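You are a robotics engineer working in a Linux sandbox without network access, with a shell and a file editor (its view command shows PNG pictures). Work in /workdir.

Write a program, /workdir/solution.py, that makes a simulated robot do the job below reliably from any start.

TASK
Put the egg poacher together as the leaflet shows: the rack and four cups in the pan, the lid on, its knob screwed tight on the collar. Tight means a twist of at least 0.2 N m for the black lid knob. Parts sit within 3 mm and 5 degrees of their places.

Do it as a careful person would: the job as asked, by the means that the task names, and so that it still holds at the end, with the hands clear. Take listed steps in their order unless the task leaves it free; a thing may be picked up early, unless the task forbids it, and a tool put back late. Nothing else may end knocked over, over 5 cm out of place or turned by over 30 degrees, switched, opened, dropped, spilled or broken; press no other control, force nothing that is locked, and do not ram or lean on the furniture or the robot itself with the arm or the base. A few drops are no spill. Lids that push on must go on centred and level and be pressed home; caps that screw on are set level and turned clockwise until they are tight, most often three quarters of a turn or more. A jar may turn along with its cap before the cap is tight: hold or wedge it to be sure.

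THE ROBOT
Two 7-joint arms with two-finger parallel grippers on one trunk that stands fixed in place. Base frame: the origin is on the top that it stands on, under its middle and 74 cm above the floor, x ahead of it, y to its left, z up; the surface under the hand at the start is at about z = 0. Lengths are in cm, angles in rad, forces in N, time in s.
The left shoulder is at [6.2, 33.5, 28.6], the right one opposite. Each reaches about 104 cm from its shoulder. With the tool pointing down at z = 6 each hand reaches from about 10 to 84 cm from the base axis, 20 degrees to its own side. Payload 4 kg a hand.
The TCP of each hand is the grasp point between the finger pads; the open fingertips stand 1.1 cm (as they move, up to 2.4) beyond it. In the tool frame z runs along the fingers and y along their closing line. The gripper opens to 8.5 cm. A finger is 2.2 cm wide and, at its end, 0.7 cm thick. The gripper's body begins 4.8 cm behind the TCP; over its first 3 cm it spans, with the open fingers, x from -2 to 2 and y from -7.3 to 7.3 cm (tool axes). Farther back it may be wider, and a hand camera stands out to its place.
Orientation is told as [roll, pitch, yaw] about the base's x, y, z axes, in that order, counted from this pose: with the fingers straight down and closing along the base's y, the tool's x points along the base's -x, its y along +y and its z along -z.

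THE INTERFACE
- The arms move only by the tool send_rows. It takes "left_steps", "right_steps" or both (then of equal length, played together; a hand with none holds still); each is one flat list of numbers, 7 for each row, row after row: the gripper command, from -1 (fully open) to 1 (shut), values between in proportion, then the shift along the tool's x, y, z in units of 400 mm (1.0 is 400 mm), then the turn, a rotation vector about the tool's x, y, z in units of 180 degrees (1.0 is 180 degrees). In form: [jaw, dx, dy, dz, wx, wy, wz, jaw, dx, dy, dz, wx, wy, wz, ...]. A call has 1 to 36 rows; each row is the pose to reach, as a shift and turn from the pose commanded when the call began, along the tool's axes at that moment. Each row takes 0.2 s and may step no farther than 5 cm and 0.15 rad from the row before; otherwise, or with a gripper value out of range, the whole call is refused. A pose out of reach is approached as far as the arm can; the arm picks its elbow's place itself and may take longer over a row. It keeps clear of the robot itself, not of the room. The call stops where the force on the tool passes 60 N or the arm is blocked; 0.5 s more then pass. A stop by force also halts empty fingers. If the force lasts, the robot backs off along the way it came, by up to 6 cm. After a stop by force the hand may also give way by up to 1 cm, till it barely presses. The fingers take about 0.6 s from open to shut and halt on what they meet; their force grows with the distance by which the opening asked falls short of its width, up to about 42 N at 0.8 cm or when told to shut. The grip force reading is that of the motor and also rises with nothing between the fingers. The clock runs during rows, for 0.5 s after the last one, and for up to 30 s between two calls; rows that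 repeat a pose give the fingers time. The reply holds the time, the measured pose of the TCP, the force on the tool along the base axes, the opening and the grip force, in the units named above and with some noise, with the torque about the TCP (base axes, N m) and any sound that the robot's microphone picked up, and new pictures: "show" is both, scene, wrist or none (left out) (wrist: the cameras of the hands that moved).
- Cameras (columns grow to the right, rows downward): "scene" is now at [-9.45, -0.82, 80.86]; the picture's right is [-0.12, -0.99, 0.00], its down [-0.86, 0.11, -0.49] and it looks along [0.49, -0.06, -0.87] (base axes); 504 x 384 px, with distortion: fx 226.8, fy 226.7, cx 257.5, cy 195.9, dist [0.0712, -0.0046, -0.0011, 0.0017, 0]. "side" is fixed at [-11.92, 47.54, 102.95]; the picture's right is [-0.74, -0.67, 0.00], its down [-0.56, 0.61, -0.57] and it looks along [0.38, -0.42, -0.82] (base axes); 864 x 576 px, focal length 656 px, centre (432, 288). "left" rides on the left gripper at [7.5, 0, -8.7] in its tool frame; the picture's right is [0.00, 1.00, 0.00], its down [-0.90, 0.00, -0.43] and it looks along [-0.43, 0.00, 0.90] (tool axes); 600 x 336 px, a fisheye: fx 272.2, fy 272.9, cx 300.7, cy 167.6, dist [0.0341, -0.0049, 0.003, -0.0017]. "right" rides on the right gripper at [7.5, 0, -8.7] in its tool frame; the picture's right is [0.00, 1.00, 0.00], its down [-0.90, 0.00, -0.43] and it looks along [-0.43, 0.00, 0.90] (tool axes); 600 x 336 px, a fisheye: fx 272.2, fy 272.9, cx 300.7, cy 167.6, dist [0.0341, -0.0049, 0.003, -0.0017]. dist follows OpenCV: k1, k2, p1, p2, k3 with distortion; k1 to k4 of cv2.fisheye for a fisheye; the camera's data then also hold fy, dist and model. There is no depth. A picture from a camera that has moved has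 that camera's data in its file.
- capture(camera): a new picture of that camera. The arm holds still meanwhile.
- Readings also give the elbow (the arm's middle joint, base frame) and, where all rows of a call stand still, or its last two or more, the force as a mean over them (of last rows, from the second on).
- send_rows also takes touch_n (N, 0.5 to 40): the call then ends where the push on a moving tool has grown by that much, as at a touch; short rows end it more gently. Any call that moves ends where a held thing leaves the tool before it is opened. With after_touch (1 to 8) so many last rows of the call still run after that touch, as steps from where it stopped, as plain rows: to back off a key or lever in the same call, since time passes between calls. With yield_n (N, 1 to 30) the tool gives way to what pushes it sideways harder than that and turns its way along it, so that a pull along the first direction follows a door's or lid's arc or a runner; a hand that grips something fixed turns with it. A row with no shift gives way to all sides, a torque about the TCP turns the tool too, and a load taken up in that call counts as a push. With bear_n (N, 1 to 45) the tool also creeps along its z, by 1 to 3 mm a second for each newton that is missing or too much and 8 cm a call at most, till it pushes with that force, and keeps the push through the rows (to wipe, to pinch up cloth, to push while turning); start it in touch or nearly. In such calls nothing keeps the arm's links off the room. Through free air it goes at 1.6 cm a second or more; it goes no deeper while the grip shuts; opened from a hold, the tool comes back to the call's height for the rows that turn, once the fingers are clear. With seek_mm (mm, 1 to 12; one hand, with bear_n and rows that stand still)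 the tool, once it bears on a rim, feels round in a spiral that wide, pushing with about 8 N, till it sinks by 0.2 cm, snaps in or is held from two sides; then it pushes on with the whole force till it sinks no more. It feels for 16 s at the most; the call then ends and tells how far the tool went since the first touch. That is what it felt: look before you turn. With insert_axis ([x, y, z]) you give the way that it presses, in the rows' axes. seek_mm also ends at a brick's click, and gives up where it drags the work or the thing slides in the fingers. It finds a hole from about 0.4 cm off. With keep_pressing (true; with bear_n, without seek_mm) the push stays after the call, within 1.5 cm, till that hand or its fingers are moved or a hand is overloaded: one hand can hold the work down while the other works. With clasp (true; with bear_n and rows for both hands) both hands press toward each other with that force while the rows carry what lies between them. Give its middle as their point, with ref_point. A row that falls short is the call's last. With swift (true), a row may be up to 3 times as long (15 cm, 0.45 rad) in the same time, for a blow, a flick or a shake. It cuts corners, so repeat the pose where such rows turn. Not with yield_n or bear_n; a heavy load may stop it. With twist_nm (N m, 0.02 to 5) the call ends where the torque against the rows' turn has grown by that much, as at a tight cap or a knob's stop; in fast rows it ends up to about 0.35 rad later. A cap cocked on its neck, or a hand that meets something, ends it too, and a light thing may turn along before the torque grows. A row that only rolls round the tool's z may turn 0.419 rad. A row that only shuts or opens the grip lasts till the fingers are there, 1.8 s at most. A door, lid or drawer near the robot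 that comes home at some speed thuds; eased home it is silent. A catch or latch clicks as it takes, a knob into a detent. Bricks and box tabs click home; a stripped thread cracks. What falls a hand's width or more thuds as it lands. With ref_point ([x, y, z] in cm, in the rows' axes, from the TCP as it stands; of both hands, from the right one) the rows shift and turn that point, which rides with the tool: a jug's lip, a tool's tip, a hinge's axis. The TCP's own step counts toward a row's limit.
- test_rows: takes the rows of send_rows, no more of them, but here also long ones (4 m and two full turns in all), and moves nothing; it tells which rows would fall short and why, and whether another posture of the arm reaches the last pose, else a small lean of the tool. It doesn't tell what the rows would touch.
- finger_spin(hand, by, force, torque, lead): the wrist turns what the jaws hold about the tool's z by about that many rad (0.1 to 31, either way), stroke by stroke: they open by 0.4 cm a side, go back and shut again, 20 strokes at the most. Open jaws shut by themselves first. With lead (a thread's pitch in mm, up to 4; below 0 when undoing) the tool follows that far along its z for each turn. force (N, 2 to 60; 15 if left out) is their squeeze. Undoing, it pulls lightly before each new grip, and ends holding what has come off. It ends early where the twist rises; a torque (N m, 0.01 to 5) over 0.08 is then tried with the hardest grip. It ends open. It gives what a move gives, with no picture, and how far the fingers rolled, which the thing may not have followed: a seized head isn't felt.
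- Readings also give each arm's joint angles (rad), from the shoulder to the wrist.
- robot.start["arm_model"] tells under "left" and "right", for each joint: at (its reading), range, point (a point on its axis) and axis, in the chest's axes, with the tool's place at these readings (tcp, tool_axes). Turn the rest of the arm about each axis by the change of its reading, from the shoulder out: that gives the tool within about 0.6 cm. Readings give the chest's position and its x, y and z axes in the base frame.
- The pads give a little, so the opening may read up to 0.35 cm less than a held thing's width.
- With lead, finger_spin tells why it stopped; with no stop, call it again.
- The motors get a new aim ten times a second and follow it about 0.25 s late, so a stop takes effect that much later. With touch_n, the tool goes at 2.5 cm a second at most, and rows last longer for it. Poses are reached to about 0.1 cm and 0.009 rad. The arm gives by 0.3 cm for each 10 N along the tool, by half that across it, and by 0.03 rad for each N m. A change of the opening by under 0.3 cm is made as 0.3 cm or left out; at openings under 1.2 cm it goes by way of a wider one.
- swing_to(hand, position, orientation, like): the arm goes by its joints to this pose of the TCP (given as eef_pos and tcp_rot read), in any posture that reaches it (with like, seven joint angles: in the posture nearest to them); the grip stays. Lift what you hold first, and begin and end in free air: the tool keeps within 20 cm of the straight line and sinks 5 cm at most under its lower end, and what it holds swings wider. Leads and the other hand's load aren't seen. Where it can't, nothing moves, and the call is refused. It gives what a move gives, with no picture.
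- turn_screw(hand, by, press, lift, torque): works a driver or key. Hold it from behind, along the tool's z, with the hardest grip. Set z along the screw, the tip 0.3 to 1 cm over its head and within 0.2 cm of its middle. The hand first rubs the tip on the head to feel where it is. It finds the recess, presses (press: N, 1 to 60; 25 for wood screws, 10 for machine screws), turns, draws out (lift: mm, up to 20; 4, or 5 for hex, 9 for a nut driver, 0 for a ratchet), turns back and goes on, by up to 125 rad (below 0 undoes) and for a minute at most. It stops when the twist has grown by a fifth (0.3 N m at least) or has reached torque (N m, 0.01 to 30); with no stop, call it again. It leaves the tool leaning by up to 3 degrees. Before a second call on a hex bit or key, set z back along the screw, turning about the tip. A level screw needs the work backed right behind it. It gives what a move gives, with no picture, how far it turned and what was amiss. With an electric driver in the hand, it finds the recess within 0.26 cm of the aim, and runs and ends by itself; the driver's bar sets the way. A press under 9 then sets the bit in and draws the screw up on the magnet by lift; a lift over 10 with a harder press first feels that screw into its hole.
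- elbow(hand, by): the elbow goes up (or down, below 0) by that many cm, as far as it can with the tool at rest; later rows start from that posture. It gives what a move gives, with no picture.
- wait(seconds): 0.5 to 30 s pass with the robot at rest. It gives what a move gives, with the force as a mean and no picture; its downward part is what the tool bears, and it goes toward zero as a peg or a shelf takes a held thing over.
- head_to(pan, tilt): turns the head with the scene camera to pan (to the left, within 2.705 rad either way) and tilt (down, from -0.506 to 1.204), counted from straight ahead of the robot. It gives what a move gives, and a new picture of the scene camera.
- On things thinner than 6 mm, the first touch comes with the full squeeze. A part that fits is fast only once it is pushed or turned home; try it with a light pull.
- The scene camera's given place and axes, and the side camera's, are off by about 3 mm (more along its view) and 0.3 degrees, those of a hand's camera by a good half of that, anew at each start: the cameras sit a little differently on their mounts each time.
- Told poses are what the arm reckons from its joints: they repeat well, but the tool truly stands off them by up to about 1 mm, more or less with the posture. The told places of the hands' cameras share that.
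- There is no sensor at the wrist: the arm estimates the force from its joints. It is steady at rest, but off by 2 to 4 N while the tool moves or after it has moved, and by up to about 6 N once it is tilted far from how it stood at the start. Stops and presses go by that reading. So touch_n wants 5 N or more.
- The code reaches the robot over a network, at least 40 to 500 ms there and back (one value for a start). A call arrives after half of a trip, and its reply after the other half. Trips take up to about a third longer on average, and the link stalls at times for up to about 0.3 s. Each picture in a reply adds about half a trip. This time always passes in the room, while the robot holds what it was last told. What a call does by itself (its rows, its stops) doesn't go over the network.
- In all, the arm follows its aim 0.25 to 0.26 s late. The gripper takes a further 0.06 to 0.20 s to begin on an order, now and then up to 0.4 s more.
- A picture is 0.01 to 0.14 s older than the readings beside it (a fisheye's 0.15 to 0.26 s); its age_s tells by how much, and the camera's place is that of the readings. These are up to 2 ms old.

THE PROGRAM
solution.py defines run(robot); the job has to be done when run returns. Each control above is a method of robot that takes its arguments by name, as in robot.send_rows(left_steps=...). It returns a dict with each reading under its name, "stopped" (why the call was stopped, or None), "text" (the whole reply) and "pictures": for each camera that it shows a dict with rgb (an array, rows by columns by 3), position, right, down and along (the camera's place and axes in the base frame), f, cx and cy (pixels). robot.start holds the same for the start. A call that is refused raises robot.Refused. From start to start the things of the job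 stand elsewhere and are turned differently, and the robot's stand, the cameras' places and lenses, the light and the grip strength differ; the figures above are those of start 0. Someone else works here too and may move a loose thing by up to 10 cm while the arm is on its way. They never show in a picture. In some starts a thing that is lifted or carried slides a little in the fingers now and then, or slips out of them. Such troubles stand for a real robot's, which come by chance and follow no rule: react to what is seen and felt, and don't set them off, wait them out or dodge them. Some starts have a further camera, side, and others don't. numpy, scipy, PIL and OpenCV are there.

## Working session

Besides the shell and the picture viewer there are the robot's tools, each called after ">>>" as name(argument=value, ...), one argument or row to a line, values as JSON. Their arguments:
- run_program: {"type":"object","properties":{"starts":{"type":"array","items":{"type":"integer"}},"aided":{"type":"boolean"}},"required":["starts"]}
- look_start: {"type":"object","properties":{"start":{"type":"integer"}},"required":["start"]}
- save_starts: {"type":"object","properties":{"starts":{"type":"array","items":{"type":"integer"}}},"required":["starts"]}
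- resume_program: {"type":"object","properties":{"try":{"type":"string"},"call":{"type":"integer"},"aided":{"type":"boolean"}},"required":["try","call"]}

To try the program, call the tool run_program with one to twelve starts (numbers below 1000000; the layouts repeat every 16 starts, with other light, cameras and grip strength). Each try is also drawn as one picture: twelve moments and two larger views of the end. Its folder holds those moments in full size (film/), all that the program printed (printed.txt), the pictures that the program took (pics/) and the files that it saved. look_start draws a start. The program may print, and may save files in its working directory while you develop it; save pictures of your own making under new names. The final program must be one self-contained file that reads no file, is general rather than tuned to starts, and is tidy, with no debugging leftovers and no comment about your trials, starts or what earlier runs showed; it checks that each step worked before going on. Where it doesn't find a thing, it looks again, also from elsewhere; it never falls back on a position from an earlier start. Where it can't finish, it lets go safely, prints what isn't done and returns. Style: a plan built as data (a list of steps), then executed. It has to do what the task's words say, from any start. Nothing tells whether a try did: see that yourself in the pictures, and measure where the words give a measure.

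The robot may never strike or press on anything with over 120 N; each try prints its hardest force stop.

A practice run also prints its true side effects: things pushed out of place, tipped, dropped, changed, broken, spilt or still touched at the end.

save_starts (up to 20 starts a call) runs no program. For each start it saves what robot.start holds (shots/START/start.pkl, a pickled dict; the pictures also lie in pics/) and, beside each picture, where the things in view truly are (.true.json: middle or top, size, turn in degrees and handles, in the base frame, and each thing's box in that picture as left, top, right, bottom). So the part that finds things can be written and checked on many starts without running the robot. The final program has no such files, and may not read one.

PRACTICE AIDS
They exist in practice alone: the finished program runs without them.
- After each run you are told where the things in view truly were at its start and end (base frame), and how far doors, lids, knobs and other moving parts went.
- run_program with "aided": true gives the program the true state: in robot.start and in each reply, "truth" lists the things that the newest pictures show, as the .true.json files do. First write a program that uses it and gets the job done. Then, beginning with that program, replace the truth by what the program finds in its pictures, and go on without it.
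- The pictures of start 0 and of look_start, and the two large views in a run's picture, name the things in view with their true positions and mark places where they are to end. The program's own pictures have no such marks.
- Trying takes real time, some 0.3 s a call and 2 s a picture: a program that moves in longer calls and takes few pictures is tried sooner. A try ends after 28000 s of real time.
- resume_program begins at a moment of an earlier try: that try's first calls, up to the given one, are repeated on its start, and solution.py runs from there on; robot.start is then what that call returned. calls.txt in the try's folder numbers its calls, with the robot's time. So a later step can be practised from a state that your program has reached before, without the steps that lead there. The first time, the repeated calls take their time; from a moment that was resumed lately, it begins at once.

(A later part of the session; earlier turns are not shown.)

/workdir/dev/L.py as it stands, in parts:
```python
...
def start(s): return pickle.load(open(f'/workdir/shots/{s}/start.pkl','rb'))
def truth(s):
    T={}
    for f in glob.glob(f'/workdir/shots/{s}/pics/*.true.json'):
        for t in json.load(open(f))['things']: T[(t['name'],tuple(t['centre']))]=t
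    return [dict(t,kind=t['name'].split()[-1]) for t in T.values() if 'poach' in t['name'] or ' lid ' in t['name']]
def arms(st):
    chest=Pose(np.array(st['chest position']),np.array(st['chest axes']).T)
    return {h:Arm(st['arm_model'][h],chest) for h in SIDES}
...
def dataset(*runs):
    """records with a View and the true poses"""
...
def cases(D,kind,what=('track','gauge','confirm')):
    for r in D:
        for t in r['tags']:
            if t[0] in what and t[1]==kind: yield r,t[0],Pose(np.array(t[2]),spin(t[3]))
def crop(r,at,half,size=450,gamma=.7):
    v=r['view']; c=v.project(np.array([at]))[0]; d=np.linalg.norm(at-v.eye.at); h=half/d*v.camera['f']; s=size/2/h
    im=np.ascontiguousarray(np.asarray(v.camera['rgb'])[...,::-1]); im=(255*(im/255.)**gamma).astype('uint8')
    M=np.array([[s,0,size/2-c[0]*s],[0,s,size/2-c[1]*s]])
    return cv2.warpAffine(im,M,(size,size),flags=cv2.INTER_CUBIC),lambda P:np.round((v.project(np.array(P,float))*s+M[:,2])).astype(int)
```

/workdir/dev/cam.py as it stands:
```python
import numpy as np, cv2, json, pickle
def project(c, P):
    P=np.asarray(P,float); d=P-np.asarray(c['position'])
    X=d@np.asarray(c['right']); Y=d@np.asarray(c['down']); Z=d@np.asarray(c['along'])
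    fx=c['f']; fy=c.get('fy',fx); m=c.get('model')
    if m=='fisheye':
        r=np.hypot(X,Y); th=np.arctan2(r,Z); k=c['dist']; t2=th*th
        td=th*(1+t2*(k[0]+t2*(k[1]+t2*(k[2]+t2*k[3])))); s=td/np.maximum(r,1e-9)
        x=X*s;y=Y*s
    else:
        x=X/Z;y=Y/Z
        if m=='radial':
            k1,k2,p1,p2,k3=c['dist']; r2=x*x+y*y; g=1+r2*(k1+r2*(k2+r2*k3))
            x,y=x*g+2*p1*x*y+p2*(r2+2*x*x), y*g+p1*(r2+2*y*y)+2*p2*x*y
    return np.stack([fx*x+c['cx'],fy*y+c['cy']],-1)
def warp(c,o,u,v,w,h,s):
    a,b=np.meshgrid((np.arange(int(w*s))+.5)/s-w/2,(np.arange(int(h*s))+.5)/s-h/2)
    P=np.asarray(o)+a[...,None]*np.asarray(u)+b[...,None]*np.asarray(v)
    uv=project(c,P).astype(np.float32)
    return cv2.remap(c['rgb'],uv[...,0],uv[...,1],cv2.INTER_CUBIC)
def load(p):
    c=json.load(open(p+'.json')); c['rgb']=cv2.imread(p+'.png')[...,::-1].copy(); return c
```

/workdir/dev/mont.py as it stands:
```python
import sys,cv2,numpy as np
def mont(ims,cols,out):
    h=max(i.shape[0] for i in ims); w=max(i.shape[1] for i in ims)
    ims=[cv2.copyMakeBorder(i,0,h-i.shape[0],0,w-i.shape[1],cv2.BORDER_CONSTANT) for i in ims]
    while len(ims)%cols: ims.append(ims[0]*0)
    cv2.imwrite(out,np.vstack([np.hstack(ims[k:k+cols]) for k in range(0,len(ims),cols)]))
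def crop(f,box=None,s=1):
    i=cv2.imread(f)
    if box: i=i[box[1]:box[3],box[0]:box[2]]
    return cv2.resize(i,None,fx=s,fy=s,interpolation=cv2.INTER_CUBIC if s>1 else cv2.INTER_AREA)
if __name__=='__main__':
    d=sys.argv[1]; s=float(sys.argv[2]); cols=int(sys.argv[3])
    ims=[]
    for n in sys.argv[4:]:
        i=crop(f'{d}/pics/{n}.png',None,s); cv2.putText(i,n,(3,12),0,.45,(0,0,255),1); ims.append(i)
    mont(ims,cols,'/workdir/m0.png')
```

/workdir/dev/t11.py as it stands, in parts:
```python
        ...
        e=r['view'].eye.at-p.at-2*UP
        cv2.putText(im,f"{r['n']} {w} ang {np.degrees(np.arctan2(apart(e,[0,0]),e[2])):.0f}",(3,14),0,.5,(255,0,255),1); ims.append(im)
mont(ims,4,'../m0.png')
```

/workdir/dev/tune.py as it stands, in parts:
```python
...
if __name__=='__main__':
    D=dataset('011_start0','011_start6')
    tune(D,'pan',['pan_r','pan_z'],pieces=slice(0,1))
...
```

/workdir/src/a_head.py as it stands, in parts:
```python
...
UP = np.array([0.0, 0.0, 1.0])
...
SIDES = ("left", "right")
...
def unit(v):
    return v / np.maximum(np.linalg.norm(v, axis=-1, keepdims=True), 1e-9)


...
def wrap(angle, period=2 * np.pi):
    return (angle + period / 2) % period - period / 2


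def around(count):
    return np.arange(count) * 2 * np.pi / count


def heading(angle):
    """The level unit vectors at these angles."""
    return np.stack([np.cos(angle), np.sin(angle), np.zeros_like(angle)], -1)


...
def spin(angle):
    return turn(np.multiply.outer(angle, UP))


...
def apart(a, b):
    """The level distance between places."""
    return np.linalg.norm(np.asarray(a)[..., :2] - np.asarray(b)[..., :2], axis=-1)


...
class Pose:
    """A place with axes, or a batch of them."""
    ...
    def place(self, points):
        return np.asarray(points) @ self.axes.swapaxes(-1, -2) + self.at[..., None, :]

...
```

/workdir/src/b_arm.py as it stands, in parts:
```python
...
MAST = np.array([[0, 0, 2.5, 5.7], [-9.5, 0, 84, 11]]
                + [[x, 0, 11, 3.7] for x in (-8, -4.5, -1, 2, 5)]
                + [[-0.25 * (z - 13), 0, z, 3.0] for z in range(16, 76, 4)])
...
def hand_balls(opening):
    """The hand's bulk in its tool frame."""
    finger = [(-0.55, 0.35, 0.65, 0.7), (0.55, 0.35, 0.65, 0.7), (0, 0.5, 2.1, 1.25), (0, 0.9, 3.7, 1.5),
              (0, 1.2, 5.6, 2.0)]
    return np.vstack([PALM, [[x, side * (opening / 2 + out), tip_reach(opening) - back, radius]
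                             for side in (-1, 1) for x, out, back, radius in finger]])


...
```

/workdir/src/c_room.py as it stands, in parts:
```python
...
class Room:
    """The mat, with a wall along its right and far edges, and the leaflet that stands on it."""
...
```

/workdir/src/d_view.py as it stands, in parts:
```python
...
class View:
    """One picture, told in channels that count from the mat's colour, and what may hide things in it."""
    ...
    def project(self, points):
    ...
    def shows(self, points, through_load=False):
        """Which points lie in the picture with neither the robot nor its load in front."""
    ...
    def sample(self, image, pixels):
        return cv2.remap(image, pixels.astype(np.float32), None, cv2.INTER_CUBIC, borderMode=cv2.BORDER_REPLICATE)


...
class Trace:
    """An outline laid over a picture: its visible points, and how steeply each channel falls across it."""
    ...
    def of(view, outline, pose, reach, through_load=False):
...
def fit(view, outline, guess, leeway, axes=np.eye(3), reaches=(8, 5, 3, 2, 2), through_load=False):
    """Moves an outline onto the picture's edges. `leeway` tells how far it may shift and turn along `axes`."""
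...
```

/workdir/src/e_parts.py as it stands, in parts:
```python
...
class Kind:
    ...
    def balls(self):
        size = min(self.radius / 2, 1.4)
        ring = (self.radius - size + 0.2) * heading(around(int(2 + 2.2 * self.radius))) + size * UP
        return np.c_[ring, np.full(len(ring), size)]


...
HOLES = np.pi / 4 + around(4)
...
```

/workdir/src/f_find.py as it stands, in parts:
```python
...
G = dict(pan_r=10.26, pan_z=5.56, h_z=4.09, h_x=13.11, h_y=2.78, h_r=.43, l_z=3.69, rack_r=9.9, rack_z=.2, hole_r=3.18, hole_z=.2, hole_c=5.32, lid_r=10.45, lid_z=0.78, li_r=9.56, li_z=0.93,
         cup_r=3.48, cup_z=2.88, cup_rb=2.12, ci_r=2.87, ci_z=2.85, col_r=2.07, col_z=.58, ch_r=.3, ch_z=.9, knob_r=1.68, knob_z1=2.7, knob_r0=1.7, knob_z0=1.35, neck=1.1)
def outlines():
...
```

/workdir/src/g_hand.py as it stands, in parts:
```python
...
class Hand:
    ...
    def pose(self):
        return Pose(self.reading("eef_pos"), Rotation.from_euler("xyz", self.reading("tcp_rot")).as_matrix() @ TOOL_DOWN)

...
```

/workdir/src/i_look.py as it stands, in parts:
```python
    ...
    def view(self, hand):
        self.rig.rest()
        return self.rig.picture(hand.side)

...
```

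View /workdir/m0.png

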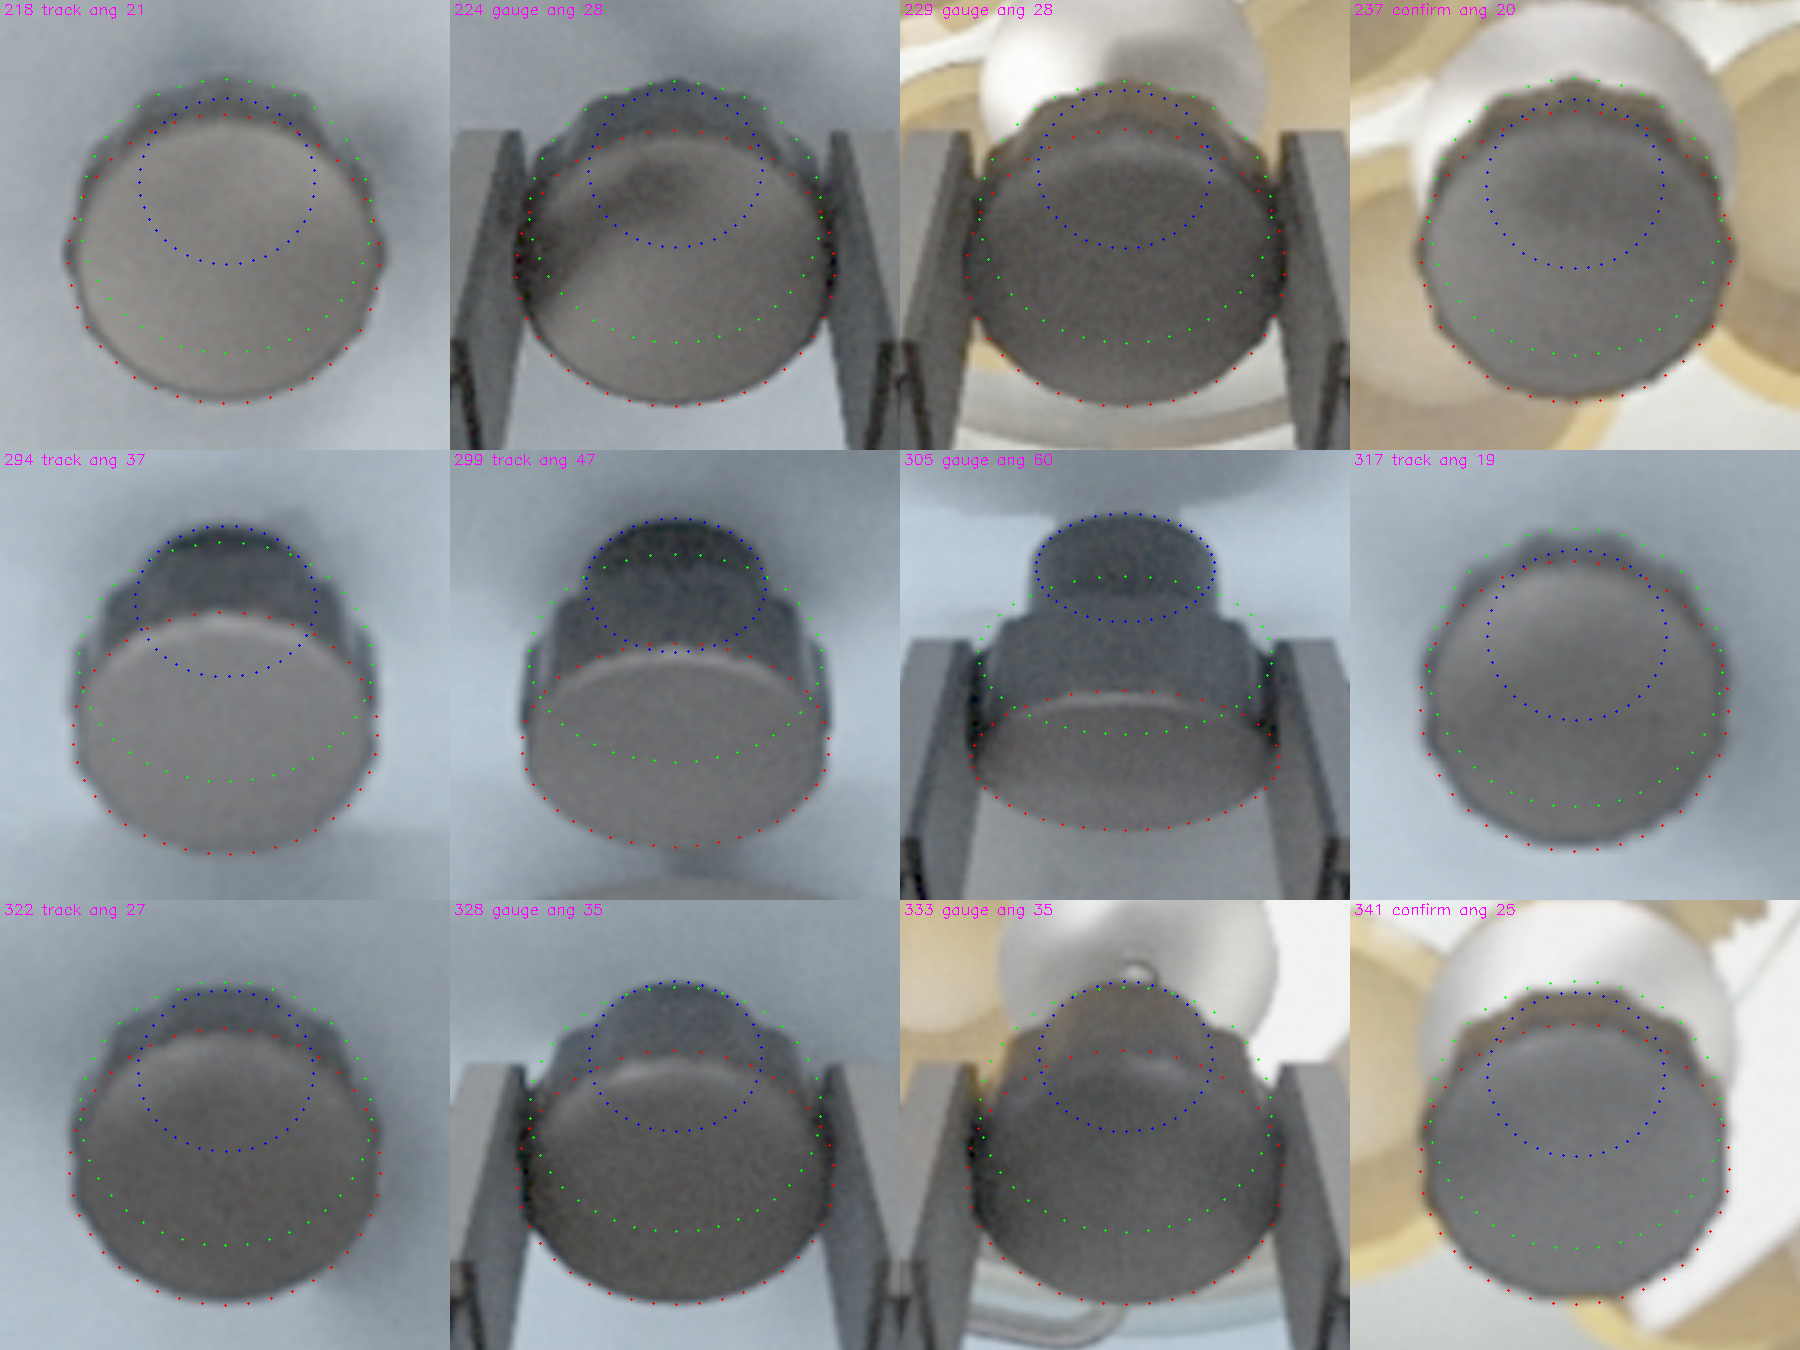

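```bash
cd /workdir && python3 - <<'E'
s=open('src/f_find.py').read()
s=s.replace("knob_z0=1.35, neck=1.1","knob_z0=1.52, neck=1.12")
open('src/f_find.py','w').write(s)
E
cd dev && cat >> L.py <<'E'
def start_views(s):
    st=start(s); A=arms(st); B=[MAST]
    for h in SIDES: B+=[A[h].base,*(b[0] for b in A[h].balls(np.array([st[h+'_joint angles']]),hand_balls(st[h+'_gripper_width'])))]
    return {c:View(p,np.vstack(B)) for c,p in st['pictures'].items()}
def true_room(T):
    lf=[t for t in T if t['kind']=='leaflet'][0]['centre']
    return Room(lf[1]-60,lf[1]+60,-8,lf[0]+12,np.array([lf[0]-9.65,lf[1],0]))
E
cat > t13.py <<'E'
from L import *
H=dict(pan=5.5,rack=.1,lid=.9,cup=2.8,collar=.6,knob=2.3)
R=dict(pan=[0,3,6,8.5,10,11,12,13],rack=[0,.6,1.3,2,3.5,7,8.6,9.7,10.4,11.5],lid=[0,.7,3,6,8,9.3,10.4,11,12],cup=[0,2,3.3,3.9,5,6],collar=[0,1,1.7,2.4,3,4],knob=[0,1,1.5,2.3,3,4])
S={k:[] for k in H}
for s in range(56):
    V=start_views(s)
    for t in truth(s):
        k=t['kind']
        if k not in H: continue
        for c,v in V.items():
            if c=='side': continue
            row=[]
            for a,b in zip(R[k],R[k][1:]):
                P=(np.linspace(a,b,5)[1:-1,None,None]*heading(around(32))).reshape(-1,3)+[*t['centre'][:2],H[k]]
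                m=v.shows(P)
                if m.mean()<.7: break
                x=v.sample(v.tones,v.project(P[m])[None])[0]; row.append([np.clip(x[:,0],-.05,.6).mean(),x[:,1].mean()])
            else: S[k].append(row)
for k in H:
    X=np.array(S[k]); X[...,1]/=X[:,-1:,1]; print(k,len(X),R[k])
    for f,n in enumerate(('warm','grey')):
        for q in (2,50,98): print('  ',n,q,np.percentile(X[...,f],q,axis=0).round(2))
E
python3 t13.py
```

```text
pan 108 [0, 3, 6, 8.5, 10, 11, 12, 13]
   warm 2 [ 0.09  0.09  0.11  0.09  0.04 -0.   -0.  ]
   warm 50 [0.13 0.13 0.15 0.14 0.06 0.01 0.01]
   warm 98 [0.16 0.16 0.17 0.16 0.09 0.05 0.04]
   grey 2 [1.39 1.16 1.01 1.04 0.88 0.89 1.  ]
   grey 50 [1.68 1.54 1.2  1.22 1.03 0.95 1.  ]
   grey 98 [2.06 1.86 1.38 1.38 1.28 1.03 1.  ]
rack 130 [0, 0.6, 1.3, 2, 3.5, 7, 8.6, 9.7, 10.4, 11.5]
   warm 2 [0.12 0.12 0.1  0.06 0.03 0.08 0.1  0.05 0.  ]
   warm 50 [0.16 0.15 0.14 0.08 0.05 0.11 0.14 0.06 0.02]
   warm 98 [0.21 0.18 0.17 0.09 0.06 0.13 0.17 0.1  0.04]
   grey 2 [0.23 0.5  0.68 0.8  0.91 0.86 0.82 0.89 1.  ]
   grey 50 [0.48 0.68 0.78 0.89 0.98 0.95 0.95 0.95 1.  ]
   grey 98 [0.84 1.26 1.58 1.29 1.18 1.33 1.5  1.18 1.  ]
lid 133 [0, 0.7, 3, 6, 8, 9.3, 10.4, 11, 12]
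   warm 2 [ 0.    0.01  0.01  0.01  0.03  0.04  0.02 -0.  ]
   warm 50 [0.03 0.04 0.04 0.03 0.04 0.1  0.04 0.01]
   warm 98 [0.15 0.12 0.06 0.04 0.06 0.13 0.06 0.02]
   grey 2 [0.85 0.88 1.   0.88 0.77 0.86 0.82 1.  ]
   grey 50 [1.03 1.09 1.15 1.   0.84 1.   0.93 1.  ]
   grey 98 [2.16 1.74 1.36 1.1  0.96 1.18 1.07 1.  ]
cup 207 [0, 2, 3.3, 3.9, 5, 6]
   warm 2 [0.47 0.51 0.24 0.03 0.01]
   warm 50 [0.52 0.56 0.29 0.07 0.02]
   warm 98 [0.58 0.59 0.36 0.11 0.03]
   grey 2 [0.76 0.74 0.9  0.9  1.  ]
   grey 50 [0.87 0.85 1.01 0.93 1.  ]
   grey 98 [0.94 0.93 1.1  0.97 1.  ]
collar 43 [0, 1, 1.7, 2.4, 3, 4]
   warm 2 [0.09 0.09 0.06 0.01 0.  ]
   warm 50 [0.13 0.12 0.07 0.03 0.01]
   warm 98 [0.16 0.15 0.09 0.04 0.03]
   grey 2 [0.85 1.02 0.93 0.92 1.  ]
   grey 50 [1.24 1.25 1.05 0.97 1.  ]
   grey 98 [1.52 1.47 1.21 1.06 1.  ]
knob 58 [0, 1, 1.5, 2.3, 3, 4]
   warm 2 [ 0.07  0.03 -0.01 -0.01 -0.01]
   warm 50 [0.11 0.06 0.02 0.01 0.01]
   warm 98 [0.13 0.12 0.05 0.03 0.03]
   grey 2 [0.33 0.31 0.5  0.85 1.  ]
   grey 50 [0.42 0.44 0.68 0.92 1.  ]
   grey 98 [0.61 0.64 0.81 0.97 1.  ]
```

```bash
cd /workdir/dev && cat > t14.py <<'E'
from tune import *
D=dataset('011_start0','011_start6')
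ims=[]
for r,w,p in cases(D,'cup',('track','confirm')):
    f=fit(r['view'],outlines()['cup'],p,[.3,.3,0,0,0,0]); p=f.pose
    im,pr=crop(r,p.at+[0,0,3],5,300,1)
    for a in (-.28,.28):
      for rad in (2.92,3.38):
        for q in pr(p.place([rad*heading(np.array(a))+4.6*UP])): cv2.circle(im,tuple(q.tolist()),1,(255,0,0),-1)
    cv2.putText(im,f"{r['n']} {w}",(3,14),0,.5,(255,0,255),1); ims.append(im)
mont(ims[:30],6,'../m0.png')
E
python3 t14.py
```

```text
(no output)
```

View /workdir/m0.png

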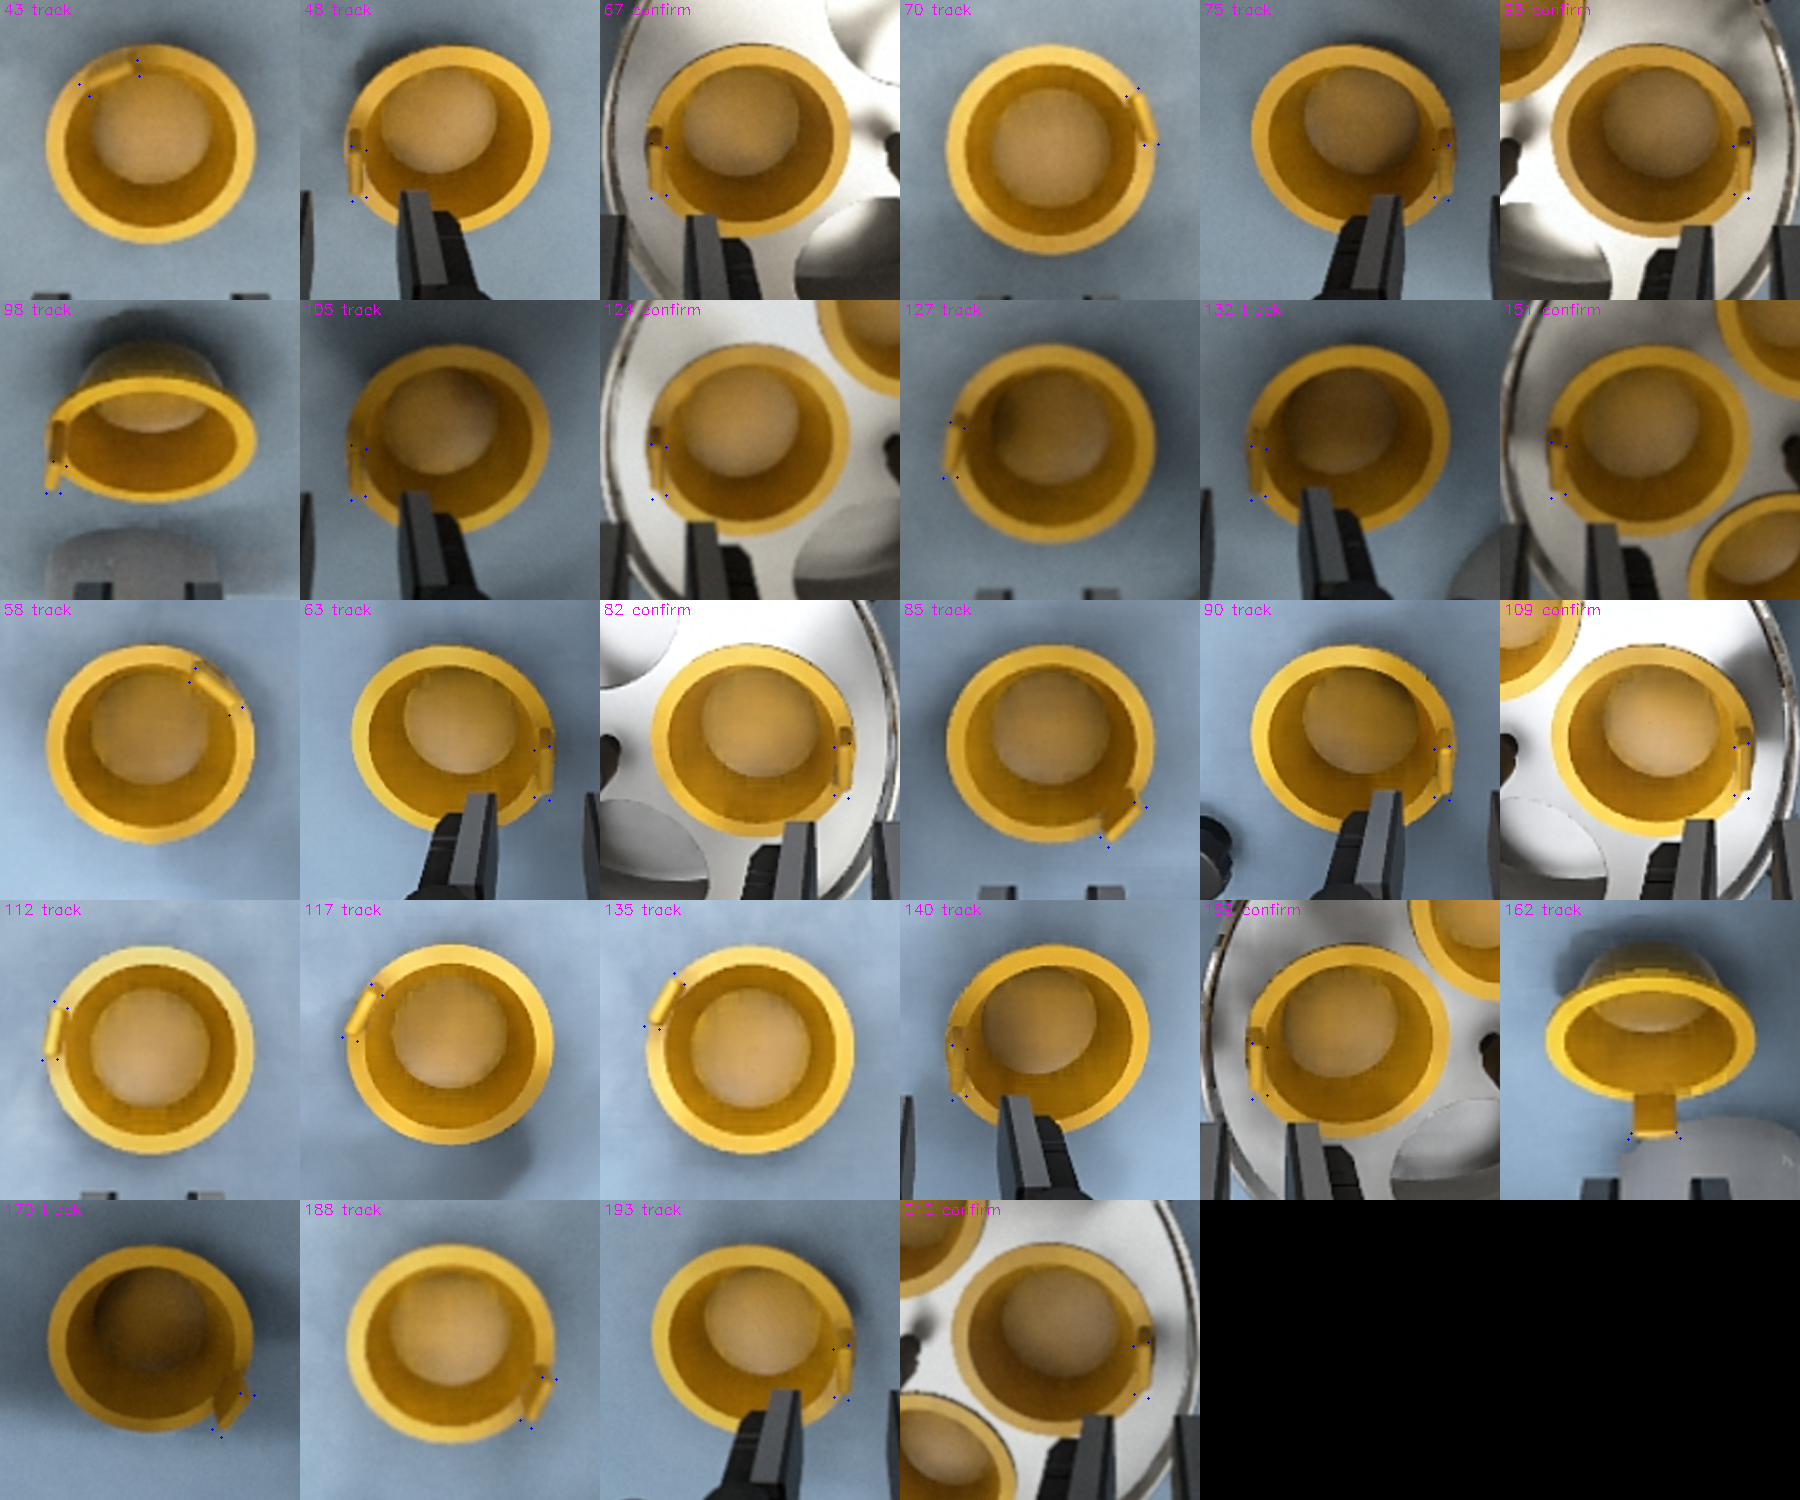

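```bash
cd /workdir/dev && cat > t15.py <<'E'
from tune import *
D=dataset('011_start0','011_start6')
def tab_scores(view,at,mode):
    yaws,radii=around(120),np.arange(2.0,5.01,.1)
    P=at+radii[:,None,None]*heading(yaws)+2.88*UP
    ring=view.sample(view.channels,view.project(P))[...,1:]
    seen=view.shows(P)
    ring=ring/np.array([np.abs(np.median(ring[10:14,:,0])),np.median(ring[10:14,:,1])])
    if mode[0]=='m':
        odd=np.linalg.norm(ring-ndimage.median_filter(ring,(1,mode[1],1),mode='wrap'),axis=-1)
    else:
        odd=np.linalg.norm(ndimage.gaussian_filter1d(ring,mode[1],axis=1,order=1,mode='wrap'),axis=-1)*3
    odd=np.minimum(odd,mode[2])*seen*np.interp(radii,mode[3],[0,1])[:,None]
    tab=np.array(list(product((2.95,3.35),np.linspace(-mode[4],mode[4],7),np.linspace(2.9,4.6,5))))
    Q=Pose(np.tile(at,(120,1)),spin(yaws)).place(tab); e=view.eye.at
    F=e+(Q-e)*(e[2]-at[2]-2.88)/(e-Q)[...,2:]-at
    sc=ndimage.map_coordinates(odd,[np.clip((apart(F,[0,0])-2)/.1,0,30),np.arctan2(F[...,1],F[...,0])%(2*np.pi)/(2*np.pi)*120],order=1,mode='grid-wrap').mean(1)
    return yaws,sc
C=[]
for r,w,p in cases(D,'cup',('track','confirm')):
    C.append((r['view'],fit(r['view'],outlines()['cup'],p,[.3,.3,0,0,0,0]).pose))
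n=len(C)
for s in range(56):
    V=start_views(s)
    for t in truth(s):
        if t['kind']=='cup':
            p=Pose(np.array([*t['centre'][:2],0]),spin(np.radians(t['yaw'])))
            for c in SIDES:
                if np.linalg.norm(V[c].eye.at-p.at)<52:
                    tr=Trace.of(V[c],outlines()['cup'],p,2)
                    if tr and tr.share>.95: C.append((V[c],fit(V[c],outlines()['cup'],p,[.3,.3,0,0,0,0]).pose))
print(n,len(C))
for mode in [('m',25,.3,(2.2,2.9),.9),('m',35,.3,(2.2,2.9),.9),('m',25,.15,(2.2,2.9),.9),('m',25,.3,(1,2),.9),('m',25,.3,(2.7,3),.9),('g',1,.3,(2.2,2.9),1.0),('g',1,.15,(2.2,2.9),1.0),('g',1,.3,(2.7,3),1.0),('g',1,.3,(1,2),1.0)]:
    E=[];M=[]
    for v,p in C:
        y,sc=tab_scores(v,p.at,mode); b=y[sc.argmax()]; E.append(np.degrees(wrap(b-p.yaw))); M.append(sc[np.abs(wrap(y-p.yaw))<.25].max()/sc[np.abs(wrap(y-p.yaw))>.8].max())
    E=np.abs(E);M=np.array(M); print(mode,'close',np.sort(E[:n])[[n//2,-3,-2,-1]].round(),np.sort(M[:n])[:3],'far ok',(E[n:]<15).mean().round(2),np.median(E[n:]).round())
E
python3 t15.py
```

```text
28 36
('m', 25, 0.3, (2.2, 2.9), 0.9) close [ 2.  5.  5. 29.] [1.06 1.09 1.12] far ok 1.0 1.0
('m', 35, 0.3, (2.2, 2.9), 0.9) close [  2.   7.  29. 124.] [0.83 1.08 1.22] far ok 1.0 1.0
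('m', 25, 0.15, (2.2, 2.9), 0.9) close [  2.   5.  29. 124.] [0.94 1.15 1.21] far ok 1.0 2.0
('m', 25, 0.3, (1, 2), 0.9) close [ 2.  5.  5. 29.] [1.06 1.09 1.12] far ok 1.0 1.0
('m', 25, 0.3, (2.7, 3), 0.9) close [ 3.  5.  5. 29.] [1.03 1.06 1.12] far ok 1.0 1.0
('g', 1, 0.3, (2.2, 2.9), 1.0) close [3. 7. 8. 8.] [1.11 1.24 1.46] far ok 1.0 2.0
('g', 1, 0.15, (2.2, 2.9), 1.0) close [ 4.  7.  8. 11.] [1.19 1.19 1.27] far ok 1.0 2.0
('g', 1, 0.3, (2.7, 3), 1.0) close [3. 7. 8. 8.] [1.08 1.19 1.4 ] far ok 1.0 2.0
('g', 1, 0.3, (1, 2), 1.0) close [3. 7. 8. 8.] [1.11 1.24 1.46] far ok 1.0 2.0
```

```bash
cd /workdir/dev && cat > t16.py <<'E'
from tune import *
import pickle,os
D=dataset('011_start0','011_start6')
def facing(view,marks,at,h,f,ch):
    yaws=around(120); e=view.eye.at; plane=at[2]+marks[:,2].min()
    P=Pose(np.tile(at,(120,1)),spin(yaws)).place(marks)
    F=e+(P-e)*(e[2]-plane)/(e-P)[...,2:]
    step=h*unit(np.cross(UP,F-at))
    a,b=(view.sample(view.channels,view.project(F+w*step)) for w in(-1,1))
    seen=view.shows(F)
    return yaws,(f(np.linalg.norm((a-b)*ch,axis=-1))*seen).sum(1)/(seen.sum(1)+.3*len(marks))
MARKS=dict(cup=np.array(list(product((2.95,3.35),np.linspace(-.95,.95,5),np.linspace(2.88,4.6,4)))),
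 pan=np.array(list(product((-12.4,-11.9,-11.4,11.4,11.9,12.4),(-3.2,-2.35,2.35,3.2),(3.7,)))),
 rack=np.array([5.32*heading(a)+3.18*heading(a+b)+.2*UP for a in HOLES for b in (-2.4,-2,-1.6,-1.2,1.2,1.6,2,2.4)]))
PER=dict(cup=2*np.pi,pan=np.pi,rack=np.pi/2)
C={k:[] for k in MARKS}; N={}
for k in C:
    for r,w,p in cases(D,k,('track','confirm')):
        C[k].append((r['view'],Pose(fit(r['view'],outlines()[k],p,[.3,.3,0,0,0,0]).pose.at,p.axes)))
    N[k]=len(C[k])
for s in range(0,56,2):
    V=start_views(s)
    for t in truth(s):
        k=t['kind']
        if k in C:
            p=Pose(np.array([*t['centre'][:2],0]),spin(np.radians(t['yaw'])))
            for c in (*SIDES,'scene'):
                if np.linalg.norm(V[c].eye.at-p.at)<(60 if k=='cup' else 150):
                    tr=Trace.of(V[c],outlines()[k],p,2)
                    if tr and tr.share>.8: C[k].append((V[c],fit(V[c],outlines()[k],p,[.3,.3,0,0,0,0]).pose))
for k in C:
  n=N[k]; print(k,n,len(C[k]))
  for h,fn,ch in product((.12,.25),('sqrt','clip.3','clip.6'),((1,1,1),(0,1,1),(0,0,1)) if k=='cup' else ((1,1,1),)):
    f={'sqrt':np.sqrt,'clip.3':lambda x:np.minimum(x,.3),'clip.6':lambda x:np.minimum(x,.6)}[fn]
    E=[];M=[]
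    for v,p in C[k]:
        y,sc=facing(v,MARKS[k],p.at,h,f,ch); d=np.abs(wrap(y-p.yaw,PER[k])); E.append(np.degrees(d[sc.argmax()])); M.append(sc[d<.2].max()/sc[d>(.8 if k=='cup' else .3)].max())
    E=np.abs(E);M=np.array(M); print(' ',h,fn,ch,'close',np.sort(E[:n])[[n//2,-3,-2,-1]].round(),np.sort(M[:n])[:3],'far ok',(E[n:]<15).mean().round(2),np.median(E[n:]).round())
E
python3 t16.py
```

```text
cup 28 37
  0.12 sqrt (1, 1, 1) close [ 3.  9. 10. 14.] [1.11 1.12 1.14] far ok 1.0 1.0
  0.12 sqrt (0, 1, 1) close [ 3.  5.  9. 10.] [1.02 1.05 1.07] far ok 1.0 1.0
  0.12 sqrt (0, 0, 1) close [ 3. 10. 14. 21.] [1.14 1.19 1.19] far ok 1.0 2.0
  0.12 clip.3 (1, 1, 1) close [ 4. 14. 27. 30.] [1.27 1.42 1.43] far ok 1.0 2.0
  0.12 clip.3 (0, 1, 1) close [ 3.  9. 10. 14.] [1.12 1.17 1.17] far ok 1.0 1.0
  0.12 clip.3 (0, 0, 1) close [ 3. 10. 14. 21.] [1.06 1.07 1.14] far ok 1.0 1.0
  0.12 clip.6 (1, 1, 1) close [ 3. 10. 14. 27.] [1.11 1.21 1.24] far ok 1.0 2.0
  0.12 clip.6 (0, 1, 1) close [ 4. 86. 86. 93.] [0.78 0.83 0.87] far ok 1.0 1.0
  0.12 clip.6 (0, 0, 1) close [ 4. 86. 87. 94.] [0.74 0.8  0.83] far ok 1.0 1.0
  0.25 sqrt (1, 1, 1) close [ 3. 27. 30. 89.] [0.94 1.04 1.06] far ok 1.0 2.0
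  0.25 sqrt (0, 1, 1) close [ 3. 75. 89. 96.] [0.83 0.95 0.95] far ok 1.0 2.0
  0.25 sqrt (0, 0, 1) close [ 4. 14. 27. 30.] [1.08 1.13 1.16] far ok 1.0 3.0
  0.25 clip.3 (1, 1, 1) close [ 5. 27. 30. 33.] [1.19 1.2  1.21] far ok 1.0 2.0
  0.25 clip.3 (0, 1, 1) close [ 4. 14. 27. 30.] [1.1  1.21 1.25] far ok 1.0 2.0
  0.25 clip.3 (0, 0, 1) close [ 4. 14. 27. 30.] [1.27 1.29 1.43] far ok 1.0 3.0
  0.25 clip.6 (1, 1, 1) close [ 3. 14. 27. 30.] [1.15 1.23 1.3 ] far ok 1.0 2.0
  0.25 clip.6 (0, 1, 1) close [ 3. 87. 88. 89.] [0.8  0.81 0.86] far ok 1.0 2.0
  0.25 clip.6 (0, 0, 1) close [ 4. 86. 86. 87.] [0.88 0.93 0.95] far ok 1.0 4.0
pan 26 80
  0.12 sqrt (1, 1, 1) close [0. 1. 1. 1.] [1.09 1.14 1.21] far ok 1.0 1.0
  0.12 clip.3 (1, 1, 1) close [0. 1. 1. 1.] [1.15 1.29 1.32] far ok 1.0 1.0
  0.12 clip.6 (1, 1, 1) close [0. 1. 1. 1.] [1.02 1.05 1.1 ] far ok 1.0 1.0
  0.25 sqrt (1, 1, 1) close [0. 1. 1. 1.] [1.16 1.26 1.26] far ok 1.0 1.0
  0.25 clip.3 (1, 1, 1) close [0. 1. 1. 1.] [1.28 1.29 1.31] far ok 1.0 1.0
  0.25 clip.6 (1, 1, 1) close [0. 1. 1. 1.] [1.27 1.29 1.39] far ok 1.0 1.0
rack 8 77
  0.12 sqrt (1, 1, 1) close [1. 1. 1. 1.] [1.74 1.75 2.24] far ok 1.0 1.0
  0.12 clip.3 (1, 1, 1) close [1. 1. 1. 2.] [1.65 1.84 2.39] far ok 1.0 1.0
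  0.12 clip.6 (1, 1, 1) close [1. 1. 1. 1.] [1.98 2.   2.77] far ok 1.0 1.0
  0.25 sqrt (1, 1, 1) close [1. 1. 1. 1.] [1.62 1.62 2.33] far ok 1.0 1.0
  0.25 clip.3 (1, 1, 1) close [1. 1. 2. 2.] [1.29 1.33 2.01] far ok 1.0 2.0
  0.25 clip.6 (1, 1, 1) close [1. 1. 2. 2.] [1.46 1.49 2.48] far ok 1.0 1.0
```

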